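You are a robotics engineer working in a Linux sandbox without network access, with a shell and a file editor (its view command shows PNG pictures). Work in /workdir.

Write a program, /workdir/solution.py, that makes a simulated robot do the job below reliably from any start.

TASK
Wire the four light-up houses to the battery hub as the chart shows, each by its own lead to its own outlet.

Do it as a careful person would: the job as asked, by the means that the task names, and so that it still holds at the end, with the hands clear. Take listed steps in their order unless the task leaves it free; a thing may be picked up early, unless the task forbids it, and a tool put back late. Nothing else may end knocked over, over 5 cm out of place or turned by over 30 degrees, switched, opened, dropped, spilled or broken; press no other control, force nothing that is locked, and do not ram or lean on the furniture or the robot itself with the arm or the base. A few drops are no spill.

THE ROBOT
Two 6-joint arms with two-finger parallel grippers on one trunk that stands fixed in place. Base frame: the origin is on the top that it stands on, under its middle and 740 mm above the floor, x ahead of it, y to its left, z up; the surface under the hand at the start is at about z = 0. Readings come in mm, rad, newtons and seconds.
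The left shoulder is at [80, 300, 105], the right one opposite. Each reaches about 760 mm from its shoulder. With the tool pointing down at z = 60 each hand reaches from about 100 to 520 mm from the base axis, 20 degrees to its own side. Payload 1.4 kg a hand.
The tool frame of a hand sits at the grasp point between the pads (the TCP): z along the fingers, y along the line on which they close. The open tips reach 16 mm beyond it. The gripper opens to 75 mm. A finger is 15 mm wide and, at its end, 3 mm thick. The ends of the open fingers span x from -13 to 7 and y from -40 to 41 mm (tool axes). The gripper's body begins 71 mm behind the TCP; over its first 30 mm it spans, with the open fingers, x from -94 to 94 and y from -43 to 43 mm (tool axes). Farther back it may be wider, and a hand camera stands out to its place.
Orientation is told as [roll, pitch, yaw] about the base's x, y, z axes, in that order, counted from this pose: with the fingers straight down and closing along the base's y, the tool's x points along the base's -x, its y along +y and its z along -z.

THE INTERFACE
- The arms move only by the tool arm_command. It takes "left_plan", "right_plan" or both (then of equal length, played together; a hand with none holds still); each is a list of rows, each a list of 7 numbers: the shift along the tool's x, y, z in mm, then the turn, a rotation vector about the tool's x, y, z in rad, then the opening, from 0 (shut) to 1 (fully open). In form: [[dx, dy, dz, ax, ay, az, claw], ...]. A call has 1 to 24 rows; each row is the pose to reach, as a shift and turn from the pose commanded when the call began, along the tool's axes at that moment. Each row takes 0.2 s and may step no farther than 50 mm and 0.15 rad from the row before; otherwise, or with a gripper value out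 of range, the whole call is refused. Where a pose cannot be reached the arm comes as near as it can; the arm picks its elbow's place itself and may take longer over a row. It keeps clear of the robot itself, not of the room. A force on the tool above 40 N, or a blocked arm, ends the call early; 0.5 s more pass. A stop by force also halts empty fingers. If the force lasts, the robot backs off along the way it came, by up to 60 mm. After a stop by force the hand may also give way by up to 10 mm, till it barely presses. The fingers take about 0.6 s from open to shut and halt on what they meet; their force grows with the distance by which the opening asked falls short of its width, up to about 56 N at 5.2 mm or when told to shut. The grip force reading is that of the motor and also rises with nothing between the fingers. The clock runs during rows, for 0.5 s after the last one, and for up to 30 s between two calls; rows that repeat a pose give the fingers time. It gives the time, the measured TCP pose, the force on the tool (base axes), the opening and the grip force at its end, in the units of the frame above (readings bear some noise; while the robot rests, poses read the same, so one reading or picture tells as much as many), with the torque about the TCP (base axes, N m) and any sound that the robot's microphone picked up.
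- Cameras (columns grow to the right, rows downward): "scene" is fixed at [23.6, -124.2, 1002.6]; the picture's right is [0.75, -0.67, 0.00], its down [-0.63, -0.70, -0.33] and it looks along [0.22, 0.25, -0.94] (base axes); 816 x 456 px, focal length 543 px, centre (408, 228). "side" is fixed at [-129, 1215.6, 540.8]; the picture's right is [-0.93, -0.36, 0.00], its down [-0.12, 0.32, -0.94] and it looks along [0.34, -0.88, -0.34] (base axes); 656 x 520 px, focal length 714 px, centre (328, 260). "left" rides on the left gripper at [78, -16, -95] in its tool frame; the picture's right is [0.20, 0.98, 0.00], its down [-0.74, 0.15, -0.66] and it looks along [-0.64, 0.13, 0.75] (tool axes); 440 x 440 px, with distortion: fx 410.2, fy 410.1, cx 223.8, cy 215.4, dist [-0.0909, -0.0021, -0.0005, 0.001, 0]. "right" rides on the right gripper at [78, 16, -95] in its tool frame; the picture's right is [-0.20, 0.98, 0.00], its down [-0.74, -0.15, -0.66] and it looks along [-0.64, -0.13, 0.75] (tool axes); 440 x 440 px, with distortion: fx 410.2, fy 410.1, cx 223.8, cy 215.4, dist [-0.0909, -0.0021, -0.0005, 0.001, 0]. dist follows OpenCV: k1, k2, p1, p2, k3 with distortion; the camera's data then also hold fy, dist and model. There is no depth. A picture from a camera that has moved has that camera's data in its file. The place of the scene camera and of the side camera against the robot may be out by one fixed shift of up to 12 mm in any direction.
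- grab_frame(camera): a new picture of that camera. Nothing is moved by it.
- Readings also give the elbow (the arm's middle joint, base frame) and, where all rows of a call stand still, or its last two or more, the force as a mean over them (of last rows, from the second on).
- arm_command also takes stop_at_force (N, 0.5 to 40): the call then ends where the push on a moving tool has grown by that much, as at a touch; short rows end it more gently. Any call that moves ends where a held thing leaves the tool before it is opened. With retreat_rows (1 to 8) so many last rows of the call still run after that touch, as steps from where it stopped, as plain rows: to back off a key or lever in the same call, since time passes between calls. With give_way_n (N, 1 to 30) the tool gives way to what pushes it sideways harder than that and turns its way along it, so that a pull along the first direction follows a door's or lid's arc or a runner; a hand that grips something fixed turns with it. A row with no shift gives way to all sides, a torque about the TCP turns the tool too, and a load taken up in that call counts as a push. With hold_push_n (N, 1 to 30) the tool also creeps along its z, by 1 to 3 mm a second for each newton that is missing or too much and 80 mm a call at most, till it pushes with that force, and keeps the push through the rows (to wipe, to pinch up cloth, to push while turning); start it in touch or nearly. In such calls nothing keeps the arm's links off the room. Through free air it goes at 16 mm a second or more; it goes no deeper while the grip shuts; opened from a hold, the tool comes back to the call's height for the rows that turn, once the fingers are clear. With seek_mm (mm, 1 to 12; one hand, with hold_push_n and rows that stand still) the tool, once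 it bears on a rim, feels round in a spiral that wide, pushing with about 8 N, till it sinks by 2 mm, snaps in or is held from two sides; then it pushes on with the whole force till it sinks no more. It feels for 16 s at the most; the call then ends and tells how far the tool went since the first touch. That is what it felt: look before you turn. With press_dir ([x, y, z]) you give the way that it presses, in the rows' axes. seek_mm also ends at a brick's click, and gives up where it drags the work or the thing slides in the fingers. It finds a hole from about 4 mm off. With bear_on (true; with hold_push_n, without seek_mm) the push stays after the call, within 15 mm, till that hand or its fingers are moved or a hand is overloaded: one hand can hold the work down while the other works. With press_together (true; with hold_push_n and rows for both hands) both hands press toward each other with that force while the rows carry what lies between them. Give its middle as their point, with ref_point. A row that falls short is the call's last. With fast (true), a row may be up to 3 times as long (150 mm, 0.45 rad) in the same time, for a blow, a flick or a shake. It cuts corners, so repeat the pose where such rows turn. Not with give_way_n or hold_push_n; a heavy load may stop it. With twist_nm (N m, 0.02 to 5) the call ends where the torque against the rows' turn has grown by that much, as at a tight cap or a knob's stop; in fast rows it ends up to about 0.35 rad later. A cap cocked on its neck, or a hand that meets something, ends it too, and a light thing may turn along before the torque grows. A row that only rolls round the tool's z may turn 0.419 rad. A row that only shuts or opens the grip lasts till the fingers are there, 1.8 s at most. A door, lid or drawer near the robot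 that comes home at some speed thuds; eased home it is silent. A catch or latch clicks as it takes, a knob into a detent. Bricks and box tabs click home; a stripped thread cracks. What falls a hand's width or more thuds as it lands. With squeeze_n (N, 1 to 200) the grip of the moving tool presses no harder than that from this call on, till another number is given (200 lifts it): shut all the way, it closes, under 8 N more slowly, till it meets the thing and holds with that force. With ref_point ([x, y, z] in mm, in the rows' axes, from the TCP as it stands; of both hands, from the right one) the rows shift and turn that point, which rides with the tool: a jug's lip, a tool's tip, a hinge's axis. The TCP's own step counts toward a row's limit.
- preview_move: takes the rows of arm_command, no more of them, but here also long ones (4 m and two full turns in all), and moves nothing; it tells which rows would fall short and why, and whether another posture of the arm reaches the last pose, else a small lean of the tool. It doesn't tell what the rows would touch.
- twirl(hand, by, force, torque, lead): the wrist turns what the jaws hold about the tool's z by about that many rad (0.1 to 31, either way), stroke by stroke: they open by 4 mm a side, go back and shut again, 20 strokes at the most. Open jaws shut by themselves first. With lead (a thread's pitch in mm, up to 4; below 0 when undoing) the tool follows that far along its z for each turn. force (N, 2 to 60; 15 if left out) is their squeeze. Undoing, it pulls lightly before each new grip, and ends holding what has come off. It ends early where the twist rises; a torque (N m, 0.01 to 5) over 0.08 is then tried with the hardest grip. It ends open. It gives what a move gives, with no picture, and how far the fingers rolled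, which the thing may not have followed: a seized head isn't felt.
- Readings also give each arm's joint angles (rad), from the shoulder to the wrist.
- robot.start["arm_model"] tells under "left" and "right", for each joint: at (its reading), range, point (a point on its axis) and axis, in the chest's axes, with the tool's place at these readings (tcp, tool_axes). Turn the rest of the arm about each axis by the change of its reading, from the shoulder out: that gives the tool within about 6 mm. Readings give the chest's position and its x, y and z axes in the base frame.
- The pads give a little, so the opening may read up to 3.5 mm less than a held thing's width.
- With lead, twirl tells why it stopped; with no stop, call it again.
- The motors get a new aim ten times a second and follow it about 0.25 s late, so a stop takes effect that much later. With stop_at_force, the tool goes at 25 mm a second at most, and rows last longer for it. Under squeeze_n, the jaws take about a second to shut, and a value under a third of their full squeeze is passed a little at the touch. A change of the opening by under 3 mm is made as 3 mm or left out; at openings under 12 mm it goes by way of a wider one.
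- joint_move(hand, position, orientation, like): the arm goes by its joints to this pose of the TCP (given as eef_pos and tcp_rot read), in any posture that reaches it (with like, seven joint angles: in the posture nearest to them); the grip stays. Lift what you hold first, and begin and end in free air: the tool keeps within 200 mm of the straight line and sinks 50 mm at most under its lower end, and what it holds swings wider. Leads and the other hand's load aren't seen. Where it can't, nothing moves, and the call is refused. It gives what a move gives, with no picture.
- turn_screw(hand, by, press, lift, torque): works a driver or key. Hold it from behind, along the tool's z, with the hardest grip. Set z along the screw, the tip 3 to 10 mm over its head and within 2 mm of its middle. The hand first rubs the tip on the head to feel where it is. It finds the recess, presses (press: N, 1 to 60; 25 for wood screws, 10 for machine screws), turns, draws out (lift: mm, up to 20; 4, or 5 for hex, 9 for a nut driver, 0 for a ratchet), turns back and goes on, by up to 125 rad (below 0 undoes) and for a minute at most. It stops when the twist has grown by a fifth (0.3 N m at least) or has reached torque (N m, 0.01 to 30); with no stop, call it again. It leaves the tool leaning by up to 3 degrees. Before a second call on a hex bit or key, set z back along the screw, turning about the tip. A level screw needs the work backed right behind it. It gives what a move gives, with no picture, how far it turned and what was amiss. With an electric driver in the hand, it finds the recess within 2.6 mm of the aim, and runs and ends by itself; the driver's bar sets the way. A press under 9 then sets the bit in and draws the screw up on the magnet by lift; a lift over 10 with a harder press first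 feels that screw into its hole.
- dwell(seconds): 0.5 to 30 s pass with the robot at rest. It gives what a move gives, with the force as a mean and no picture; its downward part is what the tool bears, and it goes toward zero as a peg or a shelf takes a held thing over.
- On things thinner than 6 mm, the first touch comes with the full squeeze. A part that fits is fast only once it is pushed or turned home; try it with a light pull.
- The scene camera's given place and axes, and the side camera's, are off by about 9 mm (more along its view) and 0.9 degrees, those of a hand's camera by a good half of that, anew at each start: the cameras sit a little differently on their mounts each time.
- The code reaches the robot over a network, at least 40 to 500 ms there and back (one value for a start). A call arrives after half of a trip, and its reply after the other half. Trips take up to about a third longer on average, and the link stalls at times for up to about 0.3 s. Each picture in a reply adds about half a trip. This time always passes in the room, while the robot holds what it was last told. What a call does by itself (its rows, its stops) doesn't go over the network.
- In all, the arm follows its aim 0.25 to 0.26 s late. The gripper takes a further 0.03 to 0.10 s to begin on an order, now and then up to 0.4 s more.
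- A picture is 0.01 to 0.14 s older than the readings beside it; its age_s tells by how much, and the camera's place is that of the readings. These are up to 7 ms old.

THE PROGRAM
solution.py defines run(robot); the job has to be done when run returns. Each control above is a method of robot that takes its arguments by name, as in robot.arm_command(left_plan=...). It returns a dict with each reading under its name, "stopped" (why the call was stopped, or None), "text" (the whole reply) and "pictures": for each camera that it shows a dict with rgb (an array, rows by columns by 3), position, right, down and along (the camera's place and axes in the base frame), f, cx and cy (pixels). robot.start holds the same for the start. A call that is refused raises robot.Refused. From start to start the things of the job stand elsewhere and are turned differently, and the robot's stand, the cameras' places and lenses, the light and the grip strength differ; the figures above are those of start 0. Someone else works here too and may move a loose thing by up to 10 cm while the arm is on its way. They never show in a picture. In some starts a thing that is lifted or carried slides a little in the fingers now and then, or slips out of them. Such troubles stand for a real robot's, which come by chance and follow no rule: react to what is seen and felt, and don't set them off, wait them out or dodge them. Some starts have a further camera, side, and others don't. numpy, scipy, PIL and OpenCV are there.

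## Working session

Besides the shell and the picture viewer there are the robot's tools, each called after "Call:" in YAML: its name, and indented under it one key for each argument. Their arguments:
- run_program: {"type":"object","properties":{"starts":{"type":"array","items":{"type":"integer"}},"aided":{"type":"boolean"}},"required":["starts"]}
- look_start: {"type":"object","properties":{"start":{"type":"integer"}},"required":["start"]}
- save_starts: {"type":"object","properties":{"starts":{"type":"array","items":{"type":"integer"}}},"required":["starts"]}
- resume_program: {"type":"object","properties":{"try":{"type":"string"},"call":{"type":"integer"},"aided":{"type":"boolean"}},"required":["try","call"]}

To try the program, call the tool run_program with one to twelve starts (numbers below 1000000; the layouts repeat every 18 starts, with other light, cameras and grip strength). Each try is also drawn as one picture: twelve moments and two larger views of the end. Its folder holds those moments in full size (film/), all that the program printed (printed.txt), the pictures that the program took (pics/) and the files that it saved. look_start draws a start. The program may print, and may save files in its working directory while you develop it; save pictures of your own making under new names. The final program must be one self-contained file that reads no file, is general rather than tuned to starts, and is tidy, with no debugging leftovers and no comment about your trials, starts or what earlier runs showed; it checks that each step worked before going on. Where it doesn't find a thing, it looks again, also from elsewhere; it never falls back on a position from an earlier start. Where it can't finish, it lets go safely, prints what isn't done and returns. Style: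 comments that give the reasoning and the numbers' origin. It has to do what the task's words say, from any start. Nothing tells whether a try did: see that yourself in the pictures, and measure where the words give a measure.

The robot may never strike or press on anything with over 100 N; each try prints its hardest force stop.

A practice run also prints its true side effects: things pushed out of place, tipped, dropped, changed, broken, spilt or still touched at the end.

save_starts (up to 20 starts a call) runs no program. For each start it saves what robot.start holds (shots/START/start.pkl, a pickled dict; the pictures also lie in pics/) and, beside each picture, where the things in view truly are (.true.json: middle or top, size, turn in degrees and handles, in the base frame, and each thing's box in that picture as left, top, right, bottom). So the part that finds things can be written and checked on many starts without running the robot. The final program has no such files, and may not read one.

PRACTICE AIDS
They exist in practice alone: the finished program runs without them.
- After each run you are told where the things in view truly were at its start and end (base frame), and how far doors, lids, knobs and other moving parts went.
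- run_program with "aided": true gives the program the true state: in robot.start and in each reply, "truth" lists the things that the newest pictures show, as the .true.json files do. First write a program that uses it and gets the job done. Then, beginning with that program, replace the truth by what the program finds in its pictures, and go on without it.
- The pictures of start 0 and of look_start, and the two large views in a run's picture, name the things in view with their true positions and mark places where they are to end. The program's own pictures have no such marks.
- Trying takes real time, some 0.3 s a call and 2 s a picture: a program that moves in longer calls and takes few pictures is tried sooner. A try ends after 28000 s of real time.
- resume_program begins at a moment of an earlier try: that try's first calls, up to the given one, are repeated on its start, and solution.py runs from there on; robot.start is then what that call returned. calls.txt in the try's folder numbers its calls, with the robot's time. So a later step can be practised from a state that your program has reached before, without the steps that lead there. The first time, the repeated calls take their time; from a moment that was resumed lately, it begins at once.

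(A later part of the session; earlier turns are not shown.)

```bash
cd /workdir && ls && wc -l parts/* dev/* && cat parts/a_head.py parts/b_view.py
```

```text
dev
parts
pics
runs
shots
solution.py
start0
      66 parts/a_head.py
     295 parts/b_view.py
     192 parts/c_shapes.py
      92 parts/d_find.py
     167 parts/e_arm.py
     213 parts/f_room.py
     155 parts/g_survey.py
     415 parts/h_job.py
      17 dev/ba.py
      58 dev/base.py
       3 dev/brief.sh
       6 dev/build.py
      13 dev/cal2.py
      20 dev/cal3.pkl
      68 dev/cal3.py
      19 dev/cal4.py
      12 dev/cal5.py
      32 dev/cal6.py
      25 dev/cal7.py
      30 dev/cal8.py
      23 dev/cal9.py
      20 dev/cal_f.py
      31 dev/cal_plug.py
      17 dev/cam.py
       9 dev/ed.py
      46 dev/fit.py
    9163 dev/lefts.png
      79 dev/lib.py
      15 dev/plot.py
      11 dev/rect.py
   12828 dev/scenes0.png
   11665 dev/scenes1.png
   12078 dev/scenes2.png
       5 dev/sheet.py
    4776 dev/t.png
      11 dev/t1.py
    2608 dev/t2.png
      24 dev/t2.py
      25 dev/t_held.py
      11 dev/tile.py
      30 dev/x_collect.py
      22 dev/x_common.py
      17 dev/x_debug.py
      38 dev/x_grasp.py
      51 dev/x_grasp2.py
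      58 dev/x_grasp3.py
      11 dev/x_survey.py
   55570 total
"""Wires the four light-up houses to the battery hub as the chart shows.

Lengths are in mm, angles in rad, forces in N; places are in the base frame
unless a comment says otherwise.
"""
import copy
import itertools

import cv2
import numpy as np
from scipy.ndimage import gaussian_filter1d
from scipy.spatial.transform import Rotation

# ---------------------------------------------------------------- geometry

X, Y, Z = np.eye(3)
TOOL_DOWN = np.diag([-1.0, 1.0, -1.0])      # tool axes at roll = pitch = yaw = 0


def rot(vector):
    return cv2.Rodrigues(np.asarray(vector, float))[0]


def rotvec(matrix):
    return Rotation.from_matrix(matrix).as_rotvec()


def norm(vector):
    return float(np.linalg.norm(vector))


def wrap(angle):
    return (angle + np.pi) % (2 * np.pi) - np.pi


class Pose:
    """A place p and axes R (columns); a @ b chains two poses."""

    def __init__(self, p=(0, 0, 0), R=None):
        self.p = np.array(p, float)
        self.R = np.eye(3) if R is None else np.array(R, float)

    def __matmul__(self, other):
        return Pose(self.p + self.R @ other.p, self.R @ other.R)

    def inv(self):
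        return Pose(-self.R.T @ self.p, self.R.T)

    def at(self, points):
        return np.asarray(points, float) @ self.R.T + self.p

    def moved(self, shift):
        return Pose(self.p + shift, self.R)

    def toward(self, other, part):
        return Pose(self.p + part * (other.p - self.p),
                    rot(part * rotvec(other.R @ self.R.T)) @ self.R)

    @property
    def heading(self):
        return float(np.arctan2(self.R[1, 0], self.R[0, 0]))


def level(p, heading):
    return Pose(p, rot(Z * heading))


# ---------------------------------------------------------------- pictures

def sample(image, uv):
    """The image's values at the pixel places uv (any shape, last axis 2)."""
    uv = np.asarray(uv, np.float32)
    grid = uv.reshape(-1, uv.shape[-2] if uv.ndim > 1 else 1, 2)
    out = cv2.remap(image, grid[..., 0], grid[..., 1], cv2.INTER_LINEAR,
                    borderMode=cv2.BORDER_CONSTANT, borderValue=0)
    return out.reshape(uv.shape[:-1] + image.shape[2:])


def ramp(value, low, high):
    return np.clip((value - low) / (high - low), 0, 1)


def camera_pose(picture):
    u, _, v = np.linalg.svd(np.array([picture[k] for k in ("right", "down", "along")], float))
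    return Pose(picture["position"], (u @ v).T)


class View:
    """One picture with its camera; colours are told against the green table,
    which takes out each camera's brightness and colour cast."""

    def __init__(self, picture, pose=None):
        self.pose = pose or camera_pose(picture)
        self.f = np.array([picture["f"], picture.get("fy", picture["f"])], float)
        self.c = np.array([picture["cx"], picture["cy"]], float) - 0.5
        self.dist = np.array(picture.get("dist", np.zeros(5)), float)
        self.rgb = np.asarray(picture["rgb"], np.float32)[..., :3]
        self.free = np.zeros(self.rgb.shape[:2], np.float32)    # 0 where hidden
        self.free[2:-2, 2:-2] = 1
        log = np.log(cv2.GaussianBlur(self.rgb, (0, 0), 0.8) + 4)
        red, blue, light = log[..., 0] - log[..., 1], log[..., 2] - log[..., 1], log[..., 1]
        # The table is the commonest mid-bright colour that lacks red.
        table = (red > -0.3) & (red < -0.045) & (abs(blue + 0.04) < 0.13) & (light > 4.1)
        table &= cv2.resize(self.on_level(np.moveaxis(np.mgrid[:table.shape[1]:20, :table.shape[0]:20], 0, -1), 0)[..., 0].T,
                            table.shape[::-1]) < 500
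        if table.sum() > 500:
            tone = [np.median(v[table]) for v in (red, blue, light)]
        else:
            tone = [-0.1, -0.04, 4.8]
        self.red, self.blue, self.light = red - tone[0], blue - tone[1], light - tone[2]
        self.rgb = self.rgb * np.float32(125 / np.exp(tone[2]))
        self.maps, self.slopes = {}, None

    def project(self, points):
        local = (np.asarray(points, float) - self.pose.p) @ self.pose.R
        depth = np.maximum(local[..., 2], 1)
        x, y = local[..., 0] / depth, local[..., 1] / depth
        k1, k2, p1, p2, k3 = self.dist
        r = np.minimum(x * x + y * y, 1.5)
        gain = 1 + r * (k1 + r * (k2 + r * k3))
        return np.stack([x * gain + 2 * p1 * x * y + p2 * (r + 2 * x * x),
                         y * gain + 2 * p2 * x * y + p1 * (r + 2 * y * y)], -1) * self.f + self.c

    def ray(self, uv):
        lens = np.array([[self.f[0], 0, self.c[0]], [0, self.f[1], self.c[1]], [0, 0, 1]])
        flat = cv2.undistortPoints(np.asarray(uv, float).reshape(-1, 1, 2), lens, self.dist)[:, 0]
        return (np.c_[flat, np.ones(len(flat))] @ self.pose.R.T).reshape(np.shape(uv)[:-1] + (3,))

    def on_level(self, uv, z):
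        """Where the rays through uv meet the height z."""
        ray = self.ray(uv)
        return self.pose.p + ray * (z - self.pose.p[2]) / np.minimum(ray[..., 2:], -0.02)

    def scale(self, point):
        """Pixels per mm at a point."""
        return self.f[0] / max((point - self.pose.p) @ self.pose.R[:, 2], 1)

    def sees(self, points):
        return sample(self.free, self.project(points)) > 0.9

    def hiding(self, parts, margin):
        """This view without what lies behind these convex parts."""
        view = copy.copy(self)
        view.free, view.slopes = self.free.copy(), None
        for part in parts:
            hull = cv2.convexHull(np.clip(self.project(part), -3000, 3000).round().astype(np.int32))
            cv2.fillConvexPoly(view.free, hull, 0)
            cv2.polylines(view.free, [hull], True, 0, 2 * margin)
        return view

    def likeness(self, colour):
        """0 to 1 for each pixel. In logs against the table, (red, blue) is about
        (1.2, -0.1) for red, (0.35, -1.3) for yellow, (-0.4, 0.6) for blue and
        (0.15, 0) for white, in light and in shade."""
        if colour not in self.maps:
            red, blue, light = self.red, self.blue, self.light
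            if colour == "red":
                like = ramp(red, 0.4, 0.8) * ramp(blue, -0.9, -0.6)
            elif colour == "yellow":
                like = ramp(blue, -0.4, -0.8) * ramp(red, 0.9, 0.7)
            elif colour == "blue":
                like = ramp(blue, 0.18, 0.4) * ramp(red, 0.05, -0.1)
            elif colour == "green":
                like = ramp(red, -0.15, -0.35) * ramp(blue, 0.1, -0.05)
            elif colour == "black":
                like = ramp(light, -0.45, -0.75) * ramp(np.hypot(red - 0.15, blue), 0.4, 0.25)
            else:
                like = (ramp(red + 0.12 * np.clip(light, 0, 1), 0.04, 0.11) * ramp(red, 0.42, 0.3)
                        * ramp(abs(blue), 0.28, 0.17) * ramp(light, -0.6, -0.35))
            self.maps[colour] = like.astype(np.float32)
        return self.maps[colour]


# ---------------------------------------------------------------- fitting a shape to edges
# A shape gives, for a view and a pose, groups of (points in its own frame,
# their normals in the picture, a scorer). A scorer rates each step of the
# profiles that run along the normals, half a pixel apart.

def slope(profile, order=1):
    return gaussian_filter1d(profile, 1.4, axis=1, order=order, mode="nearest") * 2 ** order


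def contrast(view, uv):
    return np.linalg.norm(slope(sample(view.rgb, uv)), axis=2) / 1.7


def darker(view, uv):
    change = slope(sample(view.rgb, uv))
    return np.linalg.norm(change, axis=2) / 1.7 * (change @ [1, 0.5, 0.5] < 0)


def thin_line(view, uv):
    return np.maximum(-slope(sample(view.rgb, uv).mean(axis=2), 2), 0)


def leaving(colour):
    """Scores edges at which this colour ends."""
    def scorer(view, uv):
        like = sample(view.likeness(colour), uv)
        drop = -gaussian_filter1d(like, 3.0, axis=1, order=1, mode="nearest") * 7.5
        return contrast(view, uv) * ramp(drop, 0.05, 0.6)
    return scorer


def bounding(colour):
    """Scores any edge, but rather one that has this colour on its inner side:
    in the hand's shadow a plug may lose its colour."""
    def scorer(view, uv):
        like = sample(view.likeness(colour), uv)
        inner, outer = (like[:, np.clip(np.arange(like.shape[1]) + k, 0, like.shape[1] - 1)] for k in (-5, 5))
        return contrast(view, uv) * (0.4 + 0.3 * inner + 0.5 * ramp(inner - outer, 0, 0.6))
    return scorer


class Lines:
    """Printed or moulded edges: segments (from, to, a direction to the dark side)."""

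    def __init__(self, segments, scorer=darker, gap=1.5):
        rows = []
        for a, b, dark in segments:
            a, b = np.array(a, float), np.array(b, float)
            count = max(1, round(norm(b - a) / gap))
            rows += [(a + (b - a) * (k + 0.5) / count, (b - a) / norm(b - a), dark) for k in range(count)]
        self.points, self.along, self.dark = (np.array(v, float) for v in zip(*rows))
        self.scorer = scorer

    def __call__(self, view, pose):
        uv, ahead, aside = (view.project(pose.at(self.points + 0.2 * v)) for v in (0, self.along, self.dark))
        normal = (ahead - uv)[:, ::-1] * [1, -1]
        normal /= np.linalg.norm(normal, axis=1, keepdims=True) + 1e-9
        normal *= np.sign(((aside - uv) * normal).sum(axis=1, keepdims=True))
        return self.points, normal, self.scorer


def loop(corners, facing):
    """The segments of a closed outline, light inside if it runs anticlockwise
    as seen from the side that it faces."""
    corners = np.asarray(corners, float)
    return [(a, b, np.cross(b - a, facing) / norm(b - a)) for a, b in zip(corners, np.roll(corners, -1, axis=0))]


def silhouette(view, pose, part, gap=2.5, behind=()):
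    """Points and normals along the outline of a convex part, without those
    that fall on the parts named in behind."""
    def hull(vertices):
        uv = view.project(pose.at(vertices)).astype(np.float32)
        order = cv2.convexHull(uv, returnPoints=False)[:, 0]
        order = np.r_[order, order[0]]
        return uv[order].astype(float), vertices[order]

    def normals(uv):
        normal = np.diff(uv, axis=0)[:, ::-1] * [1, -1]
        return normal / (np.linalg.norm(normal, axis=1, keepdims=True) + 1e-9)

    uv, vertices = hull(part)
    length = np.r_[0, np.cumsum(np.linalg.norm(np.diff(uv, axis=0), axis=1) + 1e-9)]
    steps = np.arange(length[-1] * 1e-4, length[-1], max(gap, length[-1] / 400))
    side = np.searchsorted(length, steps) - 1
    share = ((steps - length[side]) / np.diff(length)[side])[:, None]
    points = vertices[side] + share * (vertices[side + 1] - vertices[side])
    places = uv[side] + share * (uv[side + 1] - uv[side])
    keep = np.ones(len(steps), bool)
    for other in behind:
        rim = hull(other)[0]
        out = normals(rim)
        keep &= (places @ out.T - (rim[:-1] * out).sum(axis=1)).max(axis=1) > 1.5
    return points[keep], normals(uv)[side][keep]


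def find_edges(view, groups, pose, reach):
    """For each visible point of a shape: the best edge within reach pixels."""
    steps = np.arange(-reach - 3, reach + 3.1, 0.5)
    found = []
    for number, (points, normal, scorer) in enumerate(groups):
        uv = view.project(pose.at(points))
        seen = sample(view.free, uv) > 0.9 if len(uv) else np.zeros(0, bool)
        if not seen.any():
            continue
        points, normal, uv = points[seen], normal[seen], uv[seen]
        path = uv[:, None] + steps[:, None] * normal[:, None]
        beside = 0.6 * normal[:, None, ::-1] * [1, -1]
        score = (scorer(view, path + beside) + scorer(view, path - beside)) / 2
        peak = (score >= np.roll(score, 1, 1)) & (score >= np.roll(score, -1, 1)) & (abs(steps) <= reach)
        rating = np.sqrt(score) * peak * sample(view.free, path) * np.exp(-0.5 * (steps / reach) ** 2)
        rows, best = np.arange(len(uv)), rating.argmax(axis=1).clip(1, len(steps) - 2)
        a, b, c = (score[rows, best + k] for k in (-1, 0, 1))
        offset = steps[best] + 0.5 * np.clip((a - c) / (2 * (a - 2 * b + c) - 1e-9), -1, 1)
        # Grain makes slopes of up to 2 grey levels a pixel.
        trust = ramp(b, 1.5, 5) * (rating[rows, best] > 0)
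        found.append((points, normal, uv + offset[:, None] * normal, trust, np.full(len(uv), number)))
    return [np.concatenate(v) for v in zip(*found)] if found else None


class Fit:
    """A fitted pose. count: visible points; support: the share of them that lie
    on an edge; shares: the same for each group; spread: the pose's covariance."""

    def __init__(self, pose, count=0, support=0.0, shares=None, spread=None):
        self.pose, self.count, self.support = pose, count, support
        self.shares, self.spread = shares or {}, spread


def spread_of(errors, axes=np.eye(3)):
    """The covariance of a pose with these standard errors (3 shifts, 3 turns)."""
    frame = np.kron(np.eye(2), axes)
    return frame @ np.diag(np.square(errors)) @ frame.T


def fit_shape(view, shape, guess, spread, reaches=(6, 4, 3, 2, 2), begin=None):
    """Robust least squares on the edges, weighed against a guess and its spread."""
    prior = np.linalg.inv(spread)
    pose = begin or guess
    for reach in reaches:
        found = find_edges(view, shape(view, pose), pose, reach)
        if found is None:
            return Fit(guess)
        points, normal, target, trust, group = found
        for _ in range(4):
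            world = pose.at(points)
            uv = view.project(world)
            miss = ((uv - target) * normal).sum(axis=1)
            gain = np.stack([((view.project(world + 0.1 * e) - uv) * normal).sum(axis=1) / 0.1
                             for e in (X, Y, Z)], axis=1)
            gain = np.c_[gain, np.cross(world - pose.p, gain)]
            # Neighbouring points err alike, so each counts as if 0.7 px off.
            weight = trust / (1 + (miss / (0.3 * reach)) ** 2) / 0.7 ** 2
            info = gain.T @ (gain * weight[:, None]) + prior
            astray = np.r_[pose.p - guess.p, rotvec(pose.R @ guess.R.T)]
            step = -np.linalg.solve(info, gain.T @ (weight * miss) + prior @ astray)
            pose = Pose(pose.p + step[:3], rot(step[3:]) @ pose.R)
    good = trust * (abs(miss) < 1.0)
    shares = {int(g): float(good[group == g].mean()) for g in np.unique(group)}
    return Fit(pose, len(good), float(good.mean()), shares, np.linalg.inv(info))


def slide(view, shape, pose, radius, step=2):
    """Slides a shape's light-to-dark edges over the picture by up to radius
    pixels. Gives the best score and the shift in pixels."""
    if view.slopes is None:
        grey = cv2.GaussianBlur(np.log(view.rgb @ np.float32([0.6, 0.3, 0.1]) + 25), (0, 0), 1.3)
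        dx, dy = cv2.Sobel(grey, -1, 1, 0) / 8, cv2.Sobel(grey, -1, 0, 1) / 8
        size = np.hypot(dx, dy) + 1e-6
        layers = []
        for angle in np.arange(12) * np.pi / 6:
            agree = ramp(-(dx * np.cos(angle) + dy * np.sin(angle)) / size, 0.6, 0.9)
            layer = (ramp(size, 0.008, 0.04) * agree * view.free).astype(np.float32)
            layers.append(np.pad(cv2.GaussianBlur(cv2.dilate(layer, np.ones((3, 3))), (0, 0), 1.0), 1))
        view.slopes = np.array(layers)
    layers = view.slopes
    groups = [g for g in shape(view, pose) if g[2] is not thin_line]
    points, normal = (np.concatenate([g[k] for g in groups]) for k in (0, 1))
    every = max(1, len(points) // 150)
    uv = view.project(pose.at(points[::every])).round().astype(int) + 1
    layer = np.round(np.arctan2(normal[::every, 1], normal[::every, 0]) * 6 / np.pi).astype(int) % 12
    shifts = np.arange(-radius, radius + 1, step)
    cols = np.clip(uv[:, 0, None] + shifts, 0, layers.shape[2] - 1)
    rows = np.clip(uv[:, 1, None] + shifts, 0, layers.shape[1] - 1)
    score = layers[layer[:, None, None], rows[:, :, None], cols[:, None, :]].mean(axis=0)
    row, col = np.unravel_index(score.argmax(), score.shape)
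    return float(score[row, col]), np.array([shifts[col], shifts[row]], float)
```

```bash
cd /workdir && cat parts/c_shapes.py parts/d_find.py
```

```text
# ---------------------------------------------------------------- the things' shapes
# All sizes were measured in hand-camera pictures, scaled by the plug's 15 mm.

def box(low, high):
    return np.array(list(itertools.product(*zip(low, high))), float)


def circle(centre, radius, count=16):
    """Round the x axis, anticlockwise as seen from -x."""
    angle = np.arange(count) * 2 * np.pi / count
    return np.c_[np.zeros(count), -np.cos(angle), np.sin(angle)] * radius + centre


def rounded_box(half, radius):
    ways = np.array([w for w in itertools.product(range(4), repeat=3) if max(w) == 3], float)
    ways /= np.linalg.norm(ways, axis=1, keepdims=True)
    return np.vstack([signs * (np.array(half) - radius + radius * ways) for signs in box([-1] * 3, [1] * 3)])


# A plug's frame lies in the middle of its body, x along the pin.
PLUG_HALF, PLUG_FRONT, PIN_TIP = 7.5, 14.0, 23.0
PLUG_BODY = rounded_box((PLUG_FRONT, PLUG_HALF, PLUG_HALF), 3.1)
PLUG_PIN = np.vstack([circle(X * PLUG_FRONT, 2.6), circle(X * (PIN_TIP - 1.3), 2.6), circle(X * (PIN_TIP - 0.3), 2)])
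PLUG_BOOT = np.vstack([circle(-X * PLUG_FRONT, 4.0), circle(-X * 23, 2.7)])
BODY, BOOT, PIN = range(3)


def plug_shape(colour):
    def shape(view, pose):
        boot, normal = silhouette(view, pose, PLUG_BOOT, 2, [PLUG_BODY])
        flank = boot[:, 0] > -22.5      # the cord goes on from the boot's end
        return [(*silhouette(view, pose, PLUG_BODY, 2.5, [PLUG_BOOT, PLUG_PIN]), leaving(colour)),
                (boot[flank], normal[flank], leaving(colour)),
                (*silhouette(view, pose, PLUG_PIN, 1.5, [PLUG_BODY]), contrast)]
    return shape


def seated_shape(colour):
    """A plug in its socket; a plinth or the hub lies behind most of its outline."""
    def shape(view, pose):
        boot, normal = silhouette(view, pose, PLUG_BOOT, 2, [PLUG_BODY])
        flank = boot[:, 0] > -22.5
        return [(*silhouette(view, pose, PLUG_BODY, 2, [PLUG_BOOT]), bounding(colour)),
                (boot[flank], normal[flank], bounding(colour))]
    return shape


def held_shape(colour, tool):
    """The outline of a plug's body between the fingers, but for what the pad
    on the camera's side hides (its face ends at x = 7, z = 16 in the tool's frame)."""
    def shape(view, pose):
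        points, normal = silhouette(view, pose, PLUG_BODY, 1.5, [PLUG_BOOT])
        eye, local = tool.inv().at(view.pose.p), (tool.inv() @ pose).at(points)
        share = np.clip((np.sign(eye[1]) * 6.3 - local[:, 1]) / (eye[1] - local[:, 1]), 0, 1)
        through = local + share[:, None] * (eye - local)
        seen = (through[:, 0] > 7.5) | (through[:, 2] > 16.5)
        return [(points[seen], normal[seen], bounding(colour))]
    return shape


def finger_parts(width):
    """Both fingers in the tool's frame, each as a tip and a root: flat on the
    camera's side, wedge-shaped ahead and outside."""
    knee = [(7, 1, -11), (7, 7.6, -11), (-28.4, 0.8, -11), (-28.4, 3, -11)]
    tip = [(7, -0.1, 16), (7, 2.9, 16), (-2.8, -0.1, 16), (-10.7, 0.1, 10.8)]
    root = [(7, 22.8, -47.4), (1.8, 27.8, -54.7), (1.8, 2.7, -54.7), (-60, 1.7, -50), (-60, 8, -50)]
    return [(np.array(part + knee) + Y * width / 2) * [1, side, 1] for part in (tip, root) for side in (-1, 1)]


FINGER_RAILS = box((-50, -100, -80), (8, 100, -66))


def strung(corners, gap=9):
    """Points along a line through these corners."""
    corners = np.array(corners, float)
    return np.vstack([np.linspace(a, b, int(norm(b - a) / gap) + 2) for a, b in zip(corners, corners[1:])])


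def hand_points(mount, width):
    """Points on the edges of a hand, in its tool frame: the fingers with the
    beak that stands out ahead of them, the body, the wrist and the camera."""
    finger = strung([(-10, 5, -11), (-45, 28, -55), (-94, 28, -55), (-94, 0, -52), (-70, 8, -44), (-47, 5, -33),
                     (-10.7, 1, 10.8), (-2.8, 0, 16), (7, 2.9, 16), (7, 7.6, -11), (7, 22.8, -47), (2, 28, -55),
                     (-45, 28, -55)]) + Y * width / 2
    body = strung([(8, 0, -71), (8, 43, -71), (-94, 43, -71), (-94, 0, -71), (-80, 35, -130), (-140, 35, -130),
                   (-140, 35, -200), (-90, 45, -270), (-10, 45, -270), (-12, 35, -85)], 15)
    camera = np.vstack([mount.at(box((-13, -13, -26), (13, 13, 0))), strung([mount.p - 12 * Z, (-12, 0, -110)], 15)])
    return np.vstack([finger, finger * [1, -1, 1], body, body * [1, -1, 1], camera])


def finger_shape(width):
    parts = finger_parts(width)

    def shape(view, pose):
        groups = []
        for k, part in enumerate(parts):
            points, normal = silhouette(view, pose, part, 2, [parts[(k + 2) % 4]])
            groups.append((points[points[:, 2] > -32], -normal[points[:, 2] > -32], darker))
        return groups
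    return shape


# The digits printed on the hub and the chart, 100 high: x, y of their outlines.
DIGITS = {
    1: [[36, 0, 36, 15, 13, 15, 13, 100, -5, 100, -30, 84, -30, 68, -6, 83, -6, 15, -31, 15, -31, 0]],
    2: [[35, 0, 35, 16, -12, 16, -4, 26, 23, 50, 31, 63, 33, 71, 32, 82, 29, 89, 21, 96, 9, 101, -10, 101,
         -21, 96, -29, 89, -35, 73, -14, 72, -10, 82, 0, 86, 10, 82, 13, 71, 7, 60, -19, 36, -31, 22,
         -35, 14, -35, 0]],
    3: [[29, 9, 35, 23, 34, 34, 27, 46, 11, 51, 23, 56, 30, 64, 33, 75, 30, 86, 24, 94, 13, 100, -6, 101,
         -18, 98, -30, 89, -35, 74, -15, 73, -12, 81, -5, 85, 3, 85, 9, 82, 12, 74, 11, 67, 5, 60, -11, 59,
         -11, 43, 1, 42, 10, 39, 14, 33, 14, 25, 9, 17, 0, 15, -12, 18, -17, 29, -37, 27, -35, 19, -29, 8,
         -15, 0, 5, -1, 23, 4]],
    4: [[26, 20, 40, 20, 40, 35, 26, 35, 26, 100, 4, 100, -38, 35, -38, 20, 7, 20, 7, 0, 26, 0],
        [7, 35, -22, 35, 8, 82]],
}


def digit_outlines(digit, foot, up):
    """A digit that stands on foot and reads from -x; up is as long as it is high."""
    outlines = [np.reshape(outline, (-1, 2)) / 100 for outline in DIGITS[digit]]
    return [foot - np.outer(o[:, 0], Y * norm(up)) + np.outer(o[:, 1], up) for o in outlines]


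def digit_edges(digit, foot, up):
    return [s for o in digit_outlines(digit, foot, up) for s in loop(o, np.cross(-Y, up) / norm(up))]


# The frames of the hub and the houses lie on the table under the middle of the
# face with the sockets; x points into that face.
SOCKET_Z, FIXTURE_TOP = 32.0, 50.0
OUTLET_GAP, HUB_HALF, HUB_DEPTH = 40.0, 84.0, 68.0
PLINTH_HALF, PLINTH_DEPTH = 42.0, 84.0
FRONT_X, FRONT_HALF, EAVES_Z, RIDGE_Z = 49.8, 35.0, 112.0, 147.0


def outlet(number):
    return np.array([0, (2.5 - number) * OUTLET_GAP, SOCKET_Z])


HUB_LINES = [
    Lines([s for n in DIGITS for s in digit_edges(n, outlet(n) + [0, 0.3, -28.4], Z * 13.6)]),
    Lines([s for n in DIGITS for s in digit_edges(n, outlet(n) + [4.3, 0.1, 18], X * 28.9)], gap=3),
    Lines([s for n in DIGITS for s in loop(circle(outlet(n), 3.55, 24), -X)], thin_line)]


def hub_shape(view, pose):
    """The small digits, the large ones on top and the outlets' rings."""
    return [lines(view, pose) for lines in HUB_LINES]


def on_front(*corners):
    return [(FRONT_X, y, z) for y, z in corners]


PLINTH = box((0, -PLINTH_HALF, 1.5), (PLINTH_DEPTH, PLINTH_HALF, FIXTURE_TOP - 0.15))
HOUSE_LINES = [
    Lines(loop(circle(Z * SOCKET_Z, 3.3, 24)[::-1], -X), gap=0.8),
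    Lines([(*on_front((-FRONT_HALF, 49.85), (FRONT_HALF, 49.85)), Z)], gap=2.5),
    Lines(loop(on_front((-7.7, 50), (7.7, 50), (7.7, 83.1), (-7.7, 83.1)), -X)[1:]
          + loop(on_front((7.4, 102), (-7.4, 102), (-7.4, 116.6), (7.4, 116.6)), -X), gap=2.5)]


def house_shape(view, pose):
    """The socket, the foot of the house's front, its door and window, and the plinth."""
    points, normal = silhouette(view, pose, PLINTH, 4)
    near = points[:, 0] < 30     # farther back, neighbours and the chart lie behind it
    return [lines(view, pose) for lines in HOUSE_LINES] + [(points[near], normal[near], darker)]


# The chart's frame lies in its lowest number's square, x into the card, z up
# along it. The card leans back by 0.5 rad, about 210 mm behind the hub's face.
CHART_ROWS = np.outer(np.arange(4), Z * 50.0)
# The fields of a row: their middle's y and z, and their half sizes.
CHART_SQUARE, CHART_BAR = (0, 0, 24.8, 19.8), (107.1, -11.8, 73.9, 6.3)
CHART_NAME, CHART_ICON = (280, 0, 65, 19), (369, -7, 13, 12.5)


def patch(centre, y, z, half_y, half_z, count=2):
    """A grid of points over an upright rectangle."""
    return np.array([(0, y + a * half_y, z + b * half_z) for a in np.linspace(-1, 1, count)
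                     for b in np.linspace(-1, 1, count)]) + centre


CHART_LINES = [Lines([s for row in CHART_ROWS for s in loop(patch(row, *field)[[0, 2, 3, 1]], -X)], gap=gap)
               for field, gap in ((CHART_SQUARE, 4), (CHART_BAR, 10))]
CHART_DIGITS = {n: Lines(digit_edges(n, Z * -16.3, Z * 33)) for n in DIGITS}


def chart_shape(view, pose):
    """The dark squares with the outlets' numbers and the bars in the leads' colours."""
    return [lines(view, pose) for lines in CHART_LINES]

# ---------------------------------------------------------------- finding things

def find_camera(picture, mount, width):
    """Where a hand's camera truly sits on the tool, from the fingers' outline.
    It may be 20 mm off along its view and 15 mm (44 px) across."""
    view, stated, shape = View(picture), mount.inv(), finger_shape(width)
    view.pose = Pose()
    tries = []
    for depth in range(-24, 25, 4):
        pose = stated.moved(stated.p / norm(stated.p) * depth)
        score, shift = slide(view, shape, pose, 48)
        tries.append((score, pose.moved(np.r_[shift, 0] / view.scale(pose.p))))
    tries.sort(key=lambda t: -t[0])
    doubt = spread_of([4, 4, 8, 0.007, 0.007, 0.007])
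    best = max((fit_shape(view, shape, stated, doubt, (8, 6, 4, 3, 2, 2), pose) for _, pose in tries[:3]),
               key=lambda fit: fit.support)
    return best.pose.inv() if best.support > 0.65 else None


def search(view, shape, guesses, turns=(-0.07, 0, 0.07)):
    """Fits of a shape from guesses that may be 50 px off across the view, a
    tenth along it, and turned; one for each place, the best first."""
    tries = []
    for guess, nearer, turn in itertools.product(guesses, (-0.07, 0, 0.07), turns):
        pose = Pose(guess.p + nearer * (view.pose.p - guess.p), rot(Z * turn) @ guess.R)
        score, shift = slide(view, shape, pose, 50)
        tries.append((score, pose.moved(view.pose.R[:, :2] @ shift / view.scale(pose.p))))
    fits, begun = [], []
    for score, pose in sorted(tries, key=lambda t: -t[0]):
        spot = view.project(pose.p)
        if score > 0.15 and len(begun) < 9 and sum(norm(spot - other) < 25 for other in begun) < 3:
            begun.append(spot)
            fits.append(fit_shape(view, shape, pose, spread_of([20, 20, 20, 0.06, 0.06, 0.1]), (10, 8, 6, 4, 3, 2, 2)))
    fits.sort(key=lambda fit: -fit.support * min(fit.count, 150))
    return [fit for k, fit in enumerate(fits) if all(norm(fit.pose.p - f.pose.p) > 50 for f in fits[:k])]


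def plug_score(view, colour, pose, shifts):
    """For each shift in pixels, how well the colour fills a plug at this pose:
    1 if it lies all inside the outline and along the cord, and nowhere round."""
    like, step = view.likeness(colour), 1.5 * view.scale(pose.p)
    groups = plug_shape(colour)(view, pose)
    points, normal = (np.concatenate([g[k] for g in groups[:PIN]]) for k in (0, 1))
    uv = view.project(pose.at(points))
    ends = view.project(pose.at(np.outer([-20, -24, -28, -32, 20, 24, 28, 32], X)))
    inside = np.vstack([uv - step * normal, np.repeat(ends[:4], 2, axis=0)]) + shifts[:, None]
    outside = np.vstack([uv + step * normal, np.repeat(ends[4:], 2, axis=0)]) + shifts[:, None]
    seen = sample(view.free, inside) * sample(view.free, outside)
    # What is hidden counts as a poor match.
    return (seen * (sample(like, inside) - sample(like, outside)) + 0.25 * (1 - seen)).mean(axis=1)


def find_plugs(view, colour):
    """The plugs of this colour that lie on the table, as fits."""
    mask = (view.likeness(colour) * view.free > 0.5).astype(np.uint8)
    thick = cv2.GaussianBlur(cv2.distanceTransform(cv2.morphologyEx(mask, cv2.MORPH_CLOSE, np.ones((3, 3))),
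                                                   cv2.DIST_L2, 5), (0, 0), 1.5)
    rows, cols = np.nonzero((thick >= cv2.dilate(thick, np.ones((7, 7)))) & (thick > 3))
    grid = np.array(list(itertools.product(range(-6, 7, 2), repeat=2)), float)
    fits, tried = [], []
    for k in np.argsort(-thick[rows, cols]):
        uv = np.array([cols[k], rows[k]], float)
        place = view.on_level(uv, PLUG_HALF)
        scale = view.scale(place)
        # A cord is 1.8 mm thick from its middle, a plug 7.5 to 11.
        if (scale < 0.9 or not 3.5 < thick[rows[k], cols[k]] / scale < 14 or place[0] > 560
                or any(norm(place - other) < 12 for other in tried)):
            continue
        tried.append(place)
        tries = []
        for heading in np.arange(24) * np.pi / 12:
            scores = plug_score(view, colour, level(place, heading), grid * scale)
            tries.append((scores.max(), level(view.on_level(uv + grid[scores.argmax()] * scale, PLUG_HALF), heading)))
        tries.sort(key=lambda t: -t[0])
        if tries[0][0] < 0.35:
            continue
        best = None
        for _, pose in tries[:4]:
            fit = fit_plug(view, colour, pose)
            if best is None or fit.rating > best.rating:
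                best = fit
        if best.rating > 0.5 and all(norm(best.pose.p - f.pose.p) > 12 for f in fits):
            fits.append(best)
    return fits


def fit_plug(view, colour, guess):
    reach = max(3, round(2.5 * view.scale(guess.p)))
    fit = fit_shape(view, plug_shape(colour), guess, spread_of([12, 12, 6, 0.05, 0.05, 0.2]), (reach, reach, 3, 2, 2))
    fit.rating = (fit.support + plug_score(view, colour, fit.pose, np.zeros((1, 2)))[0]) / 2
    return fit
```

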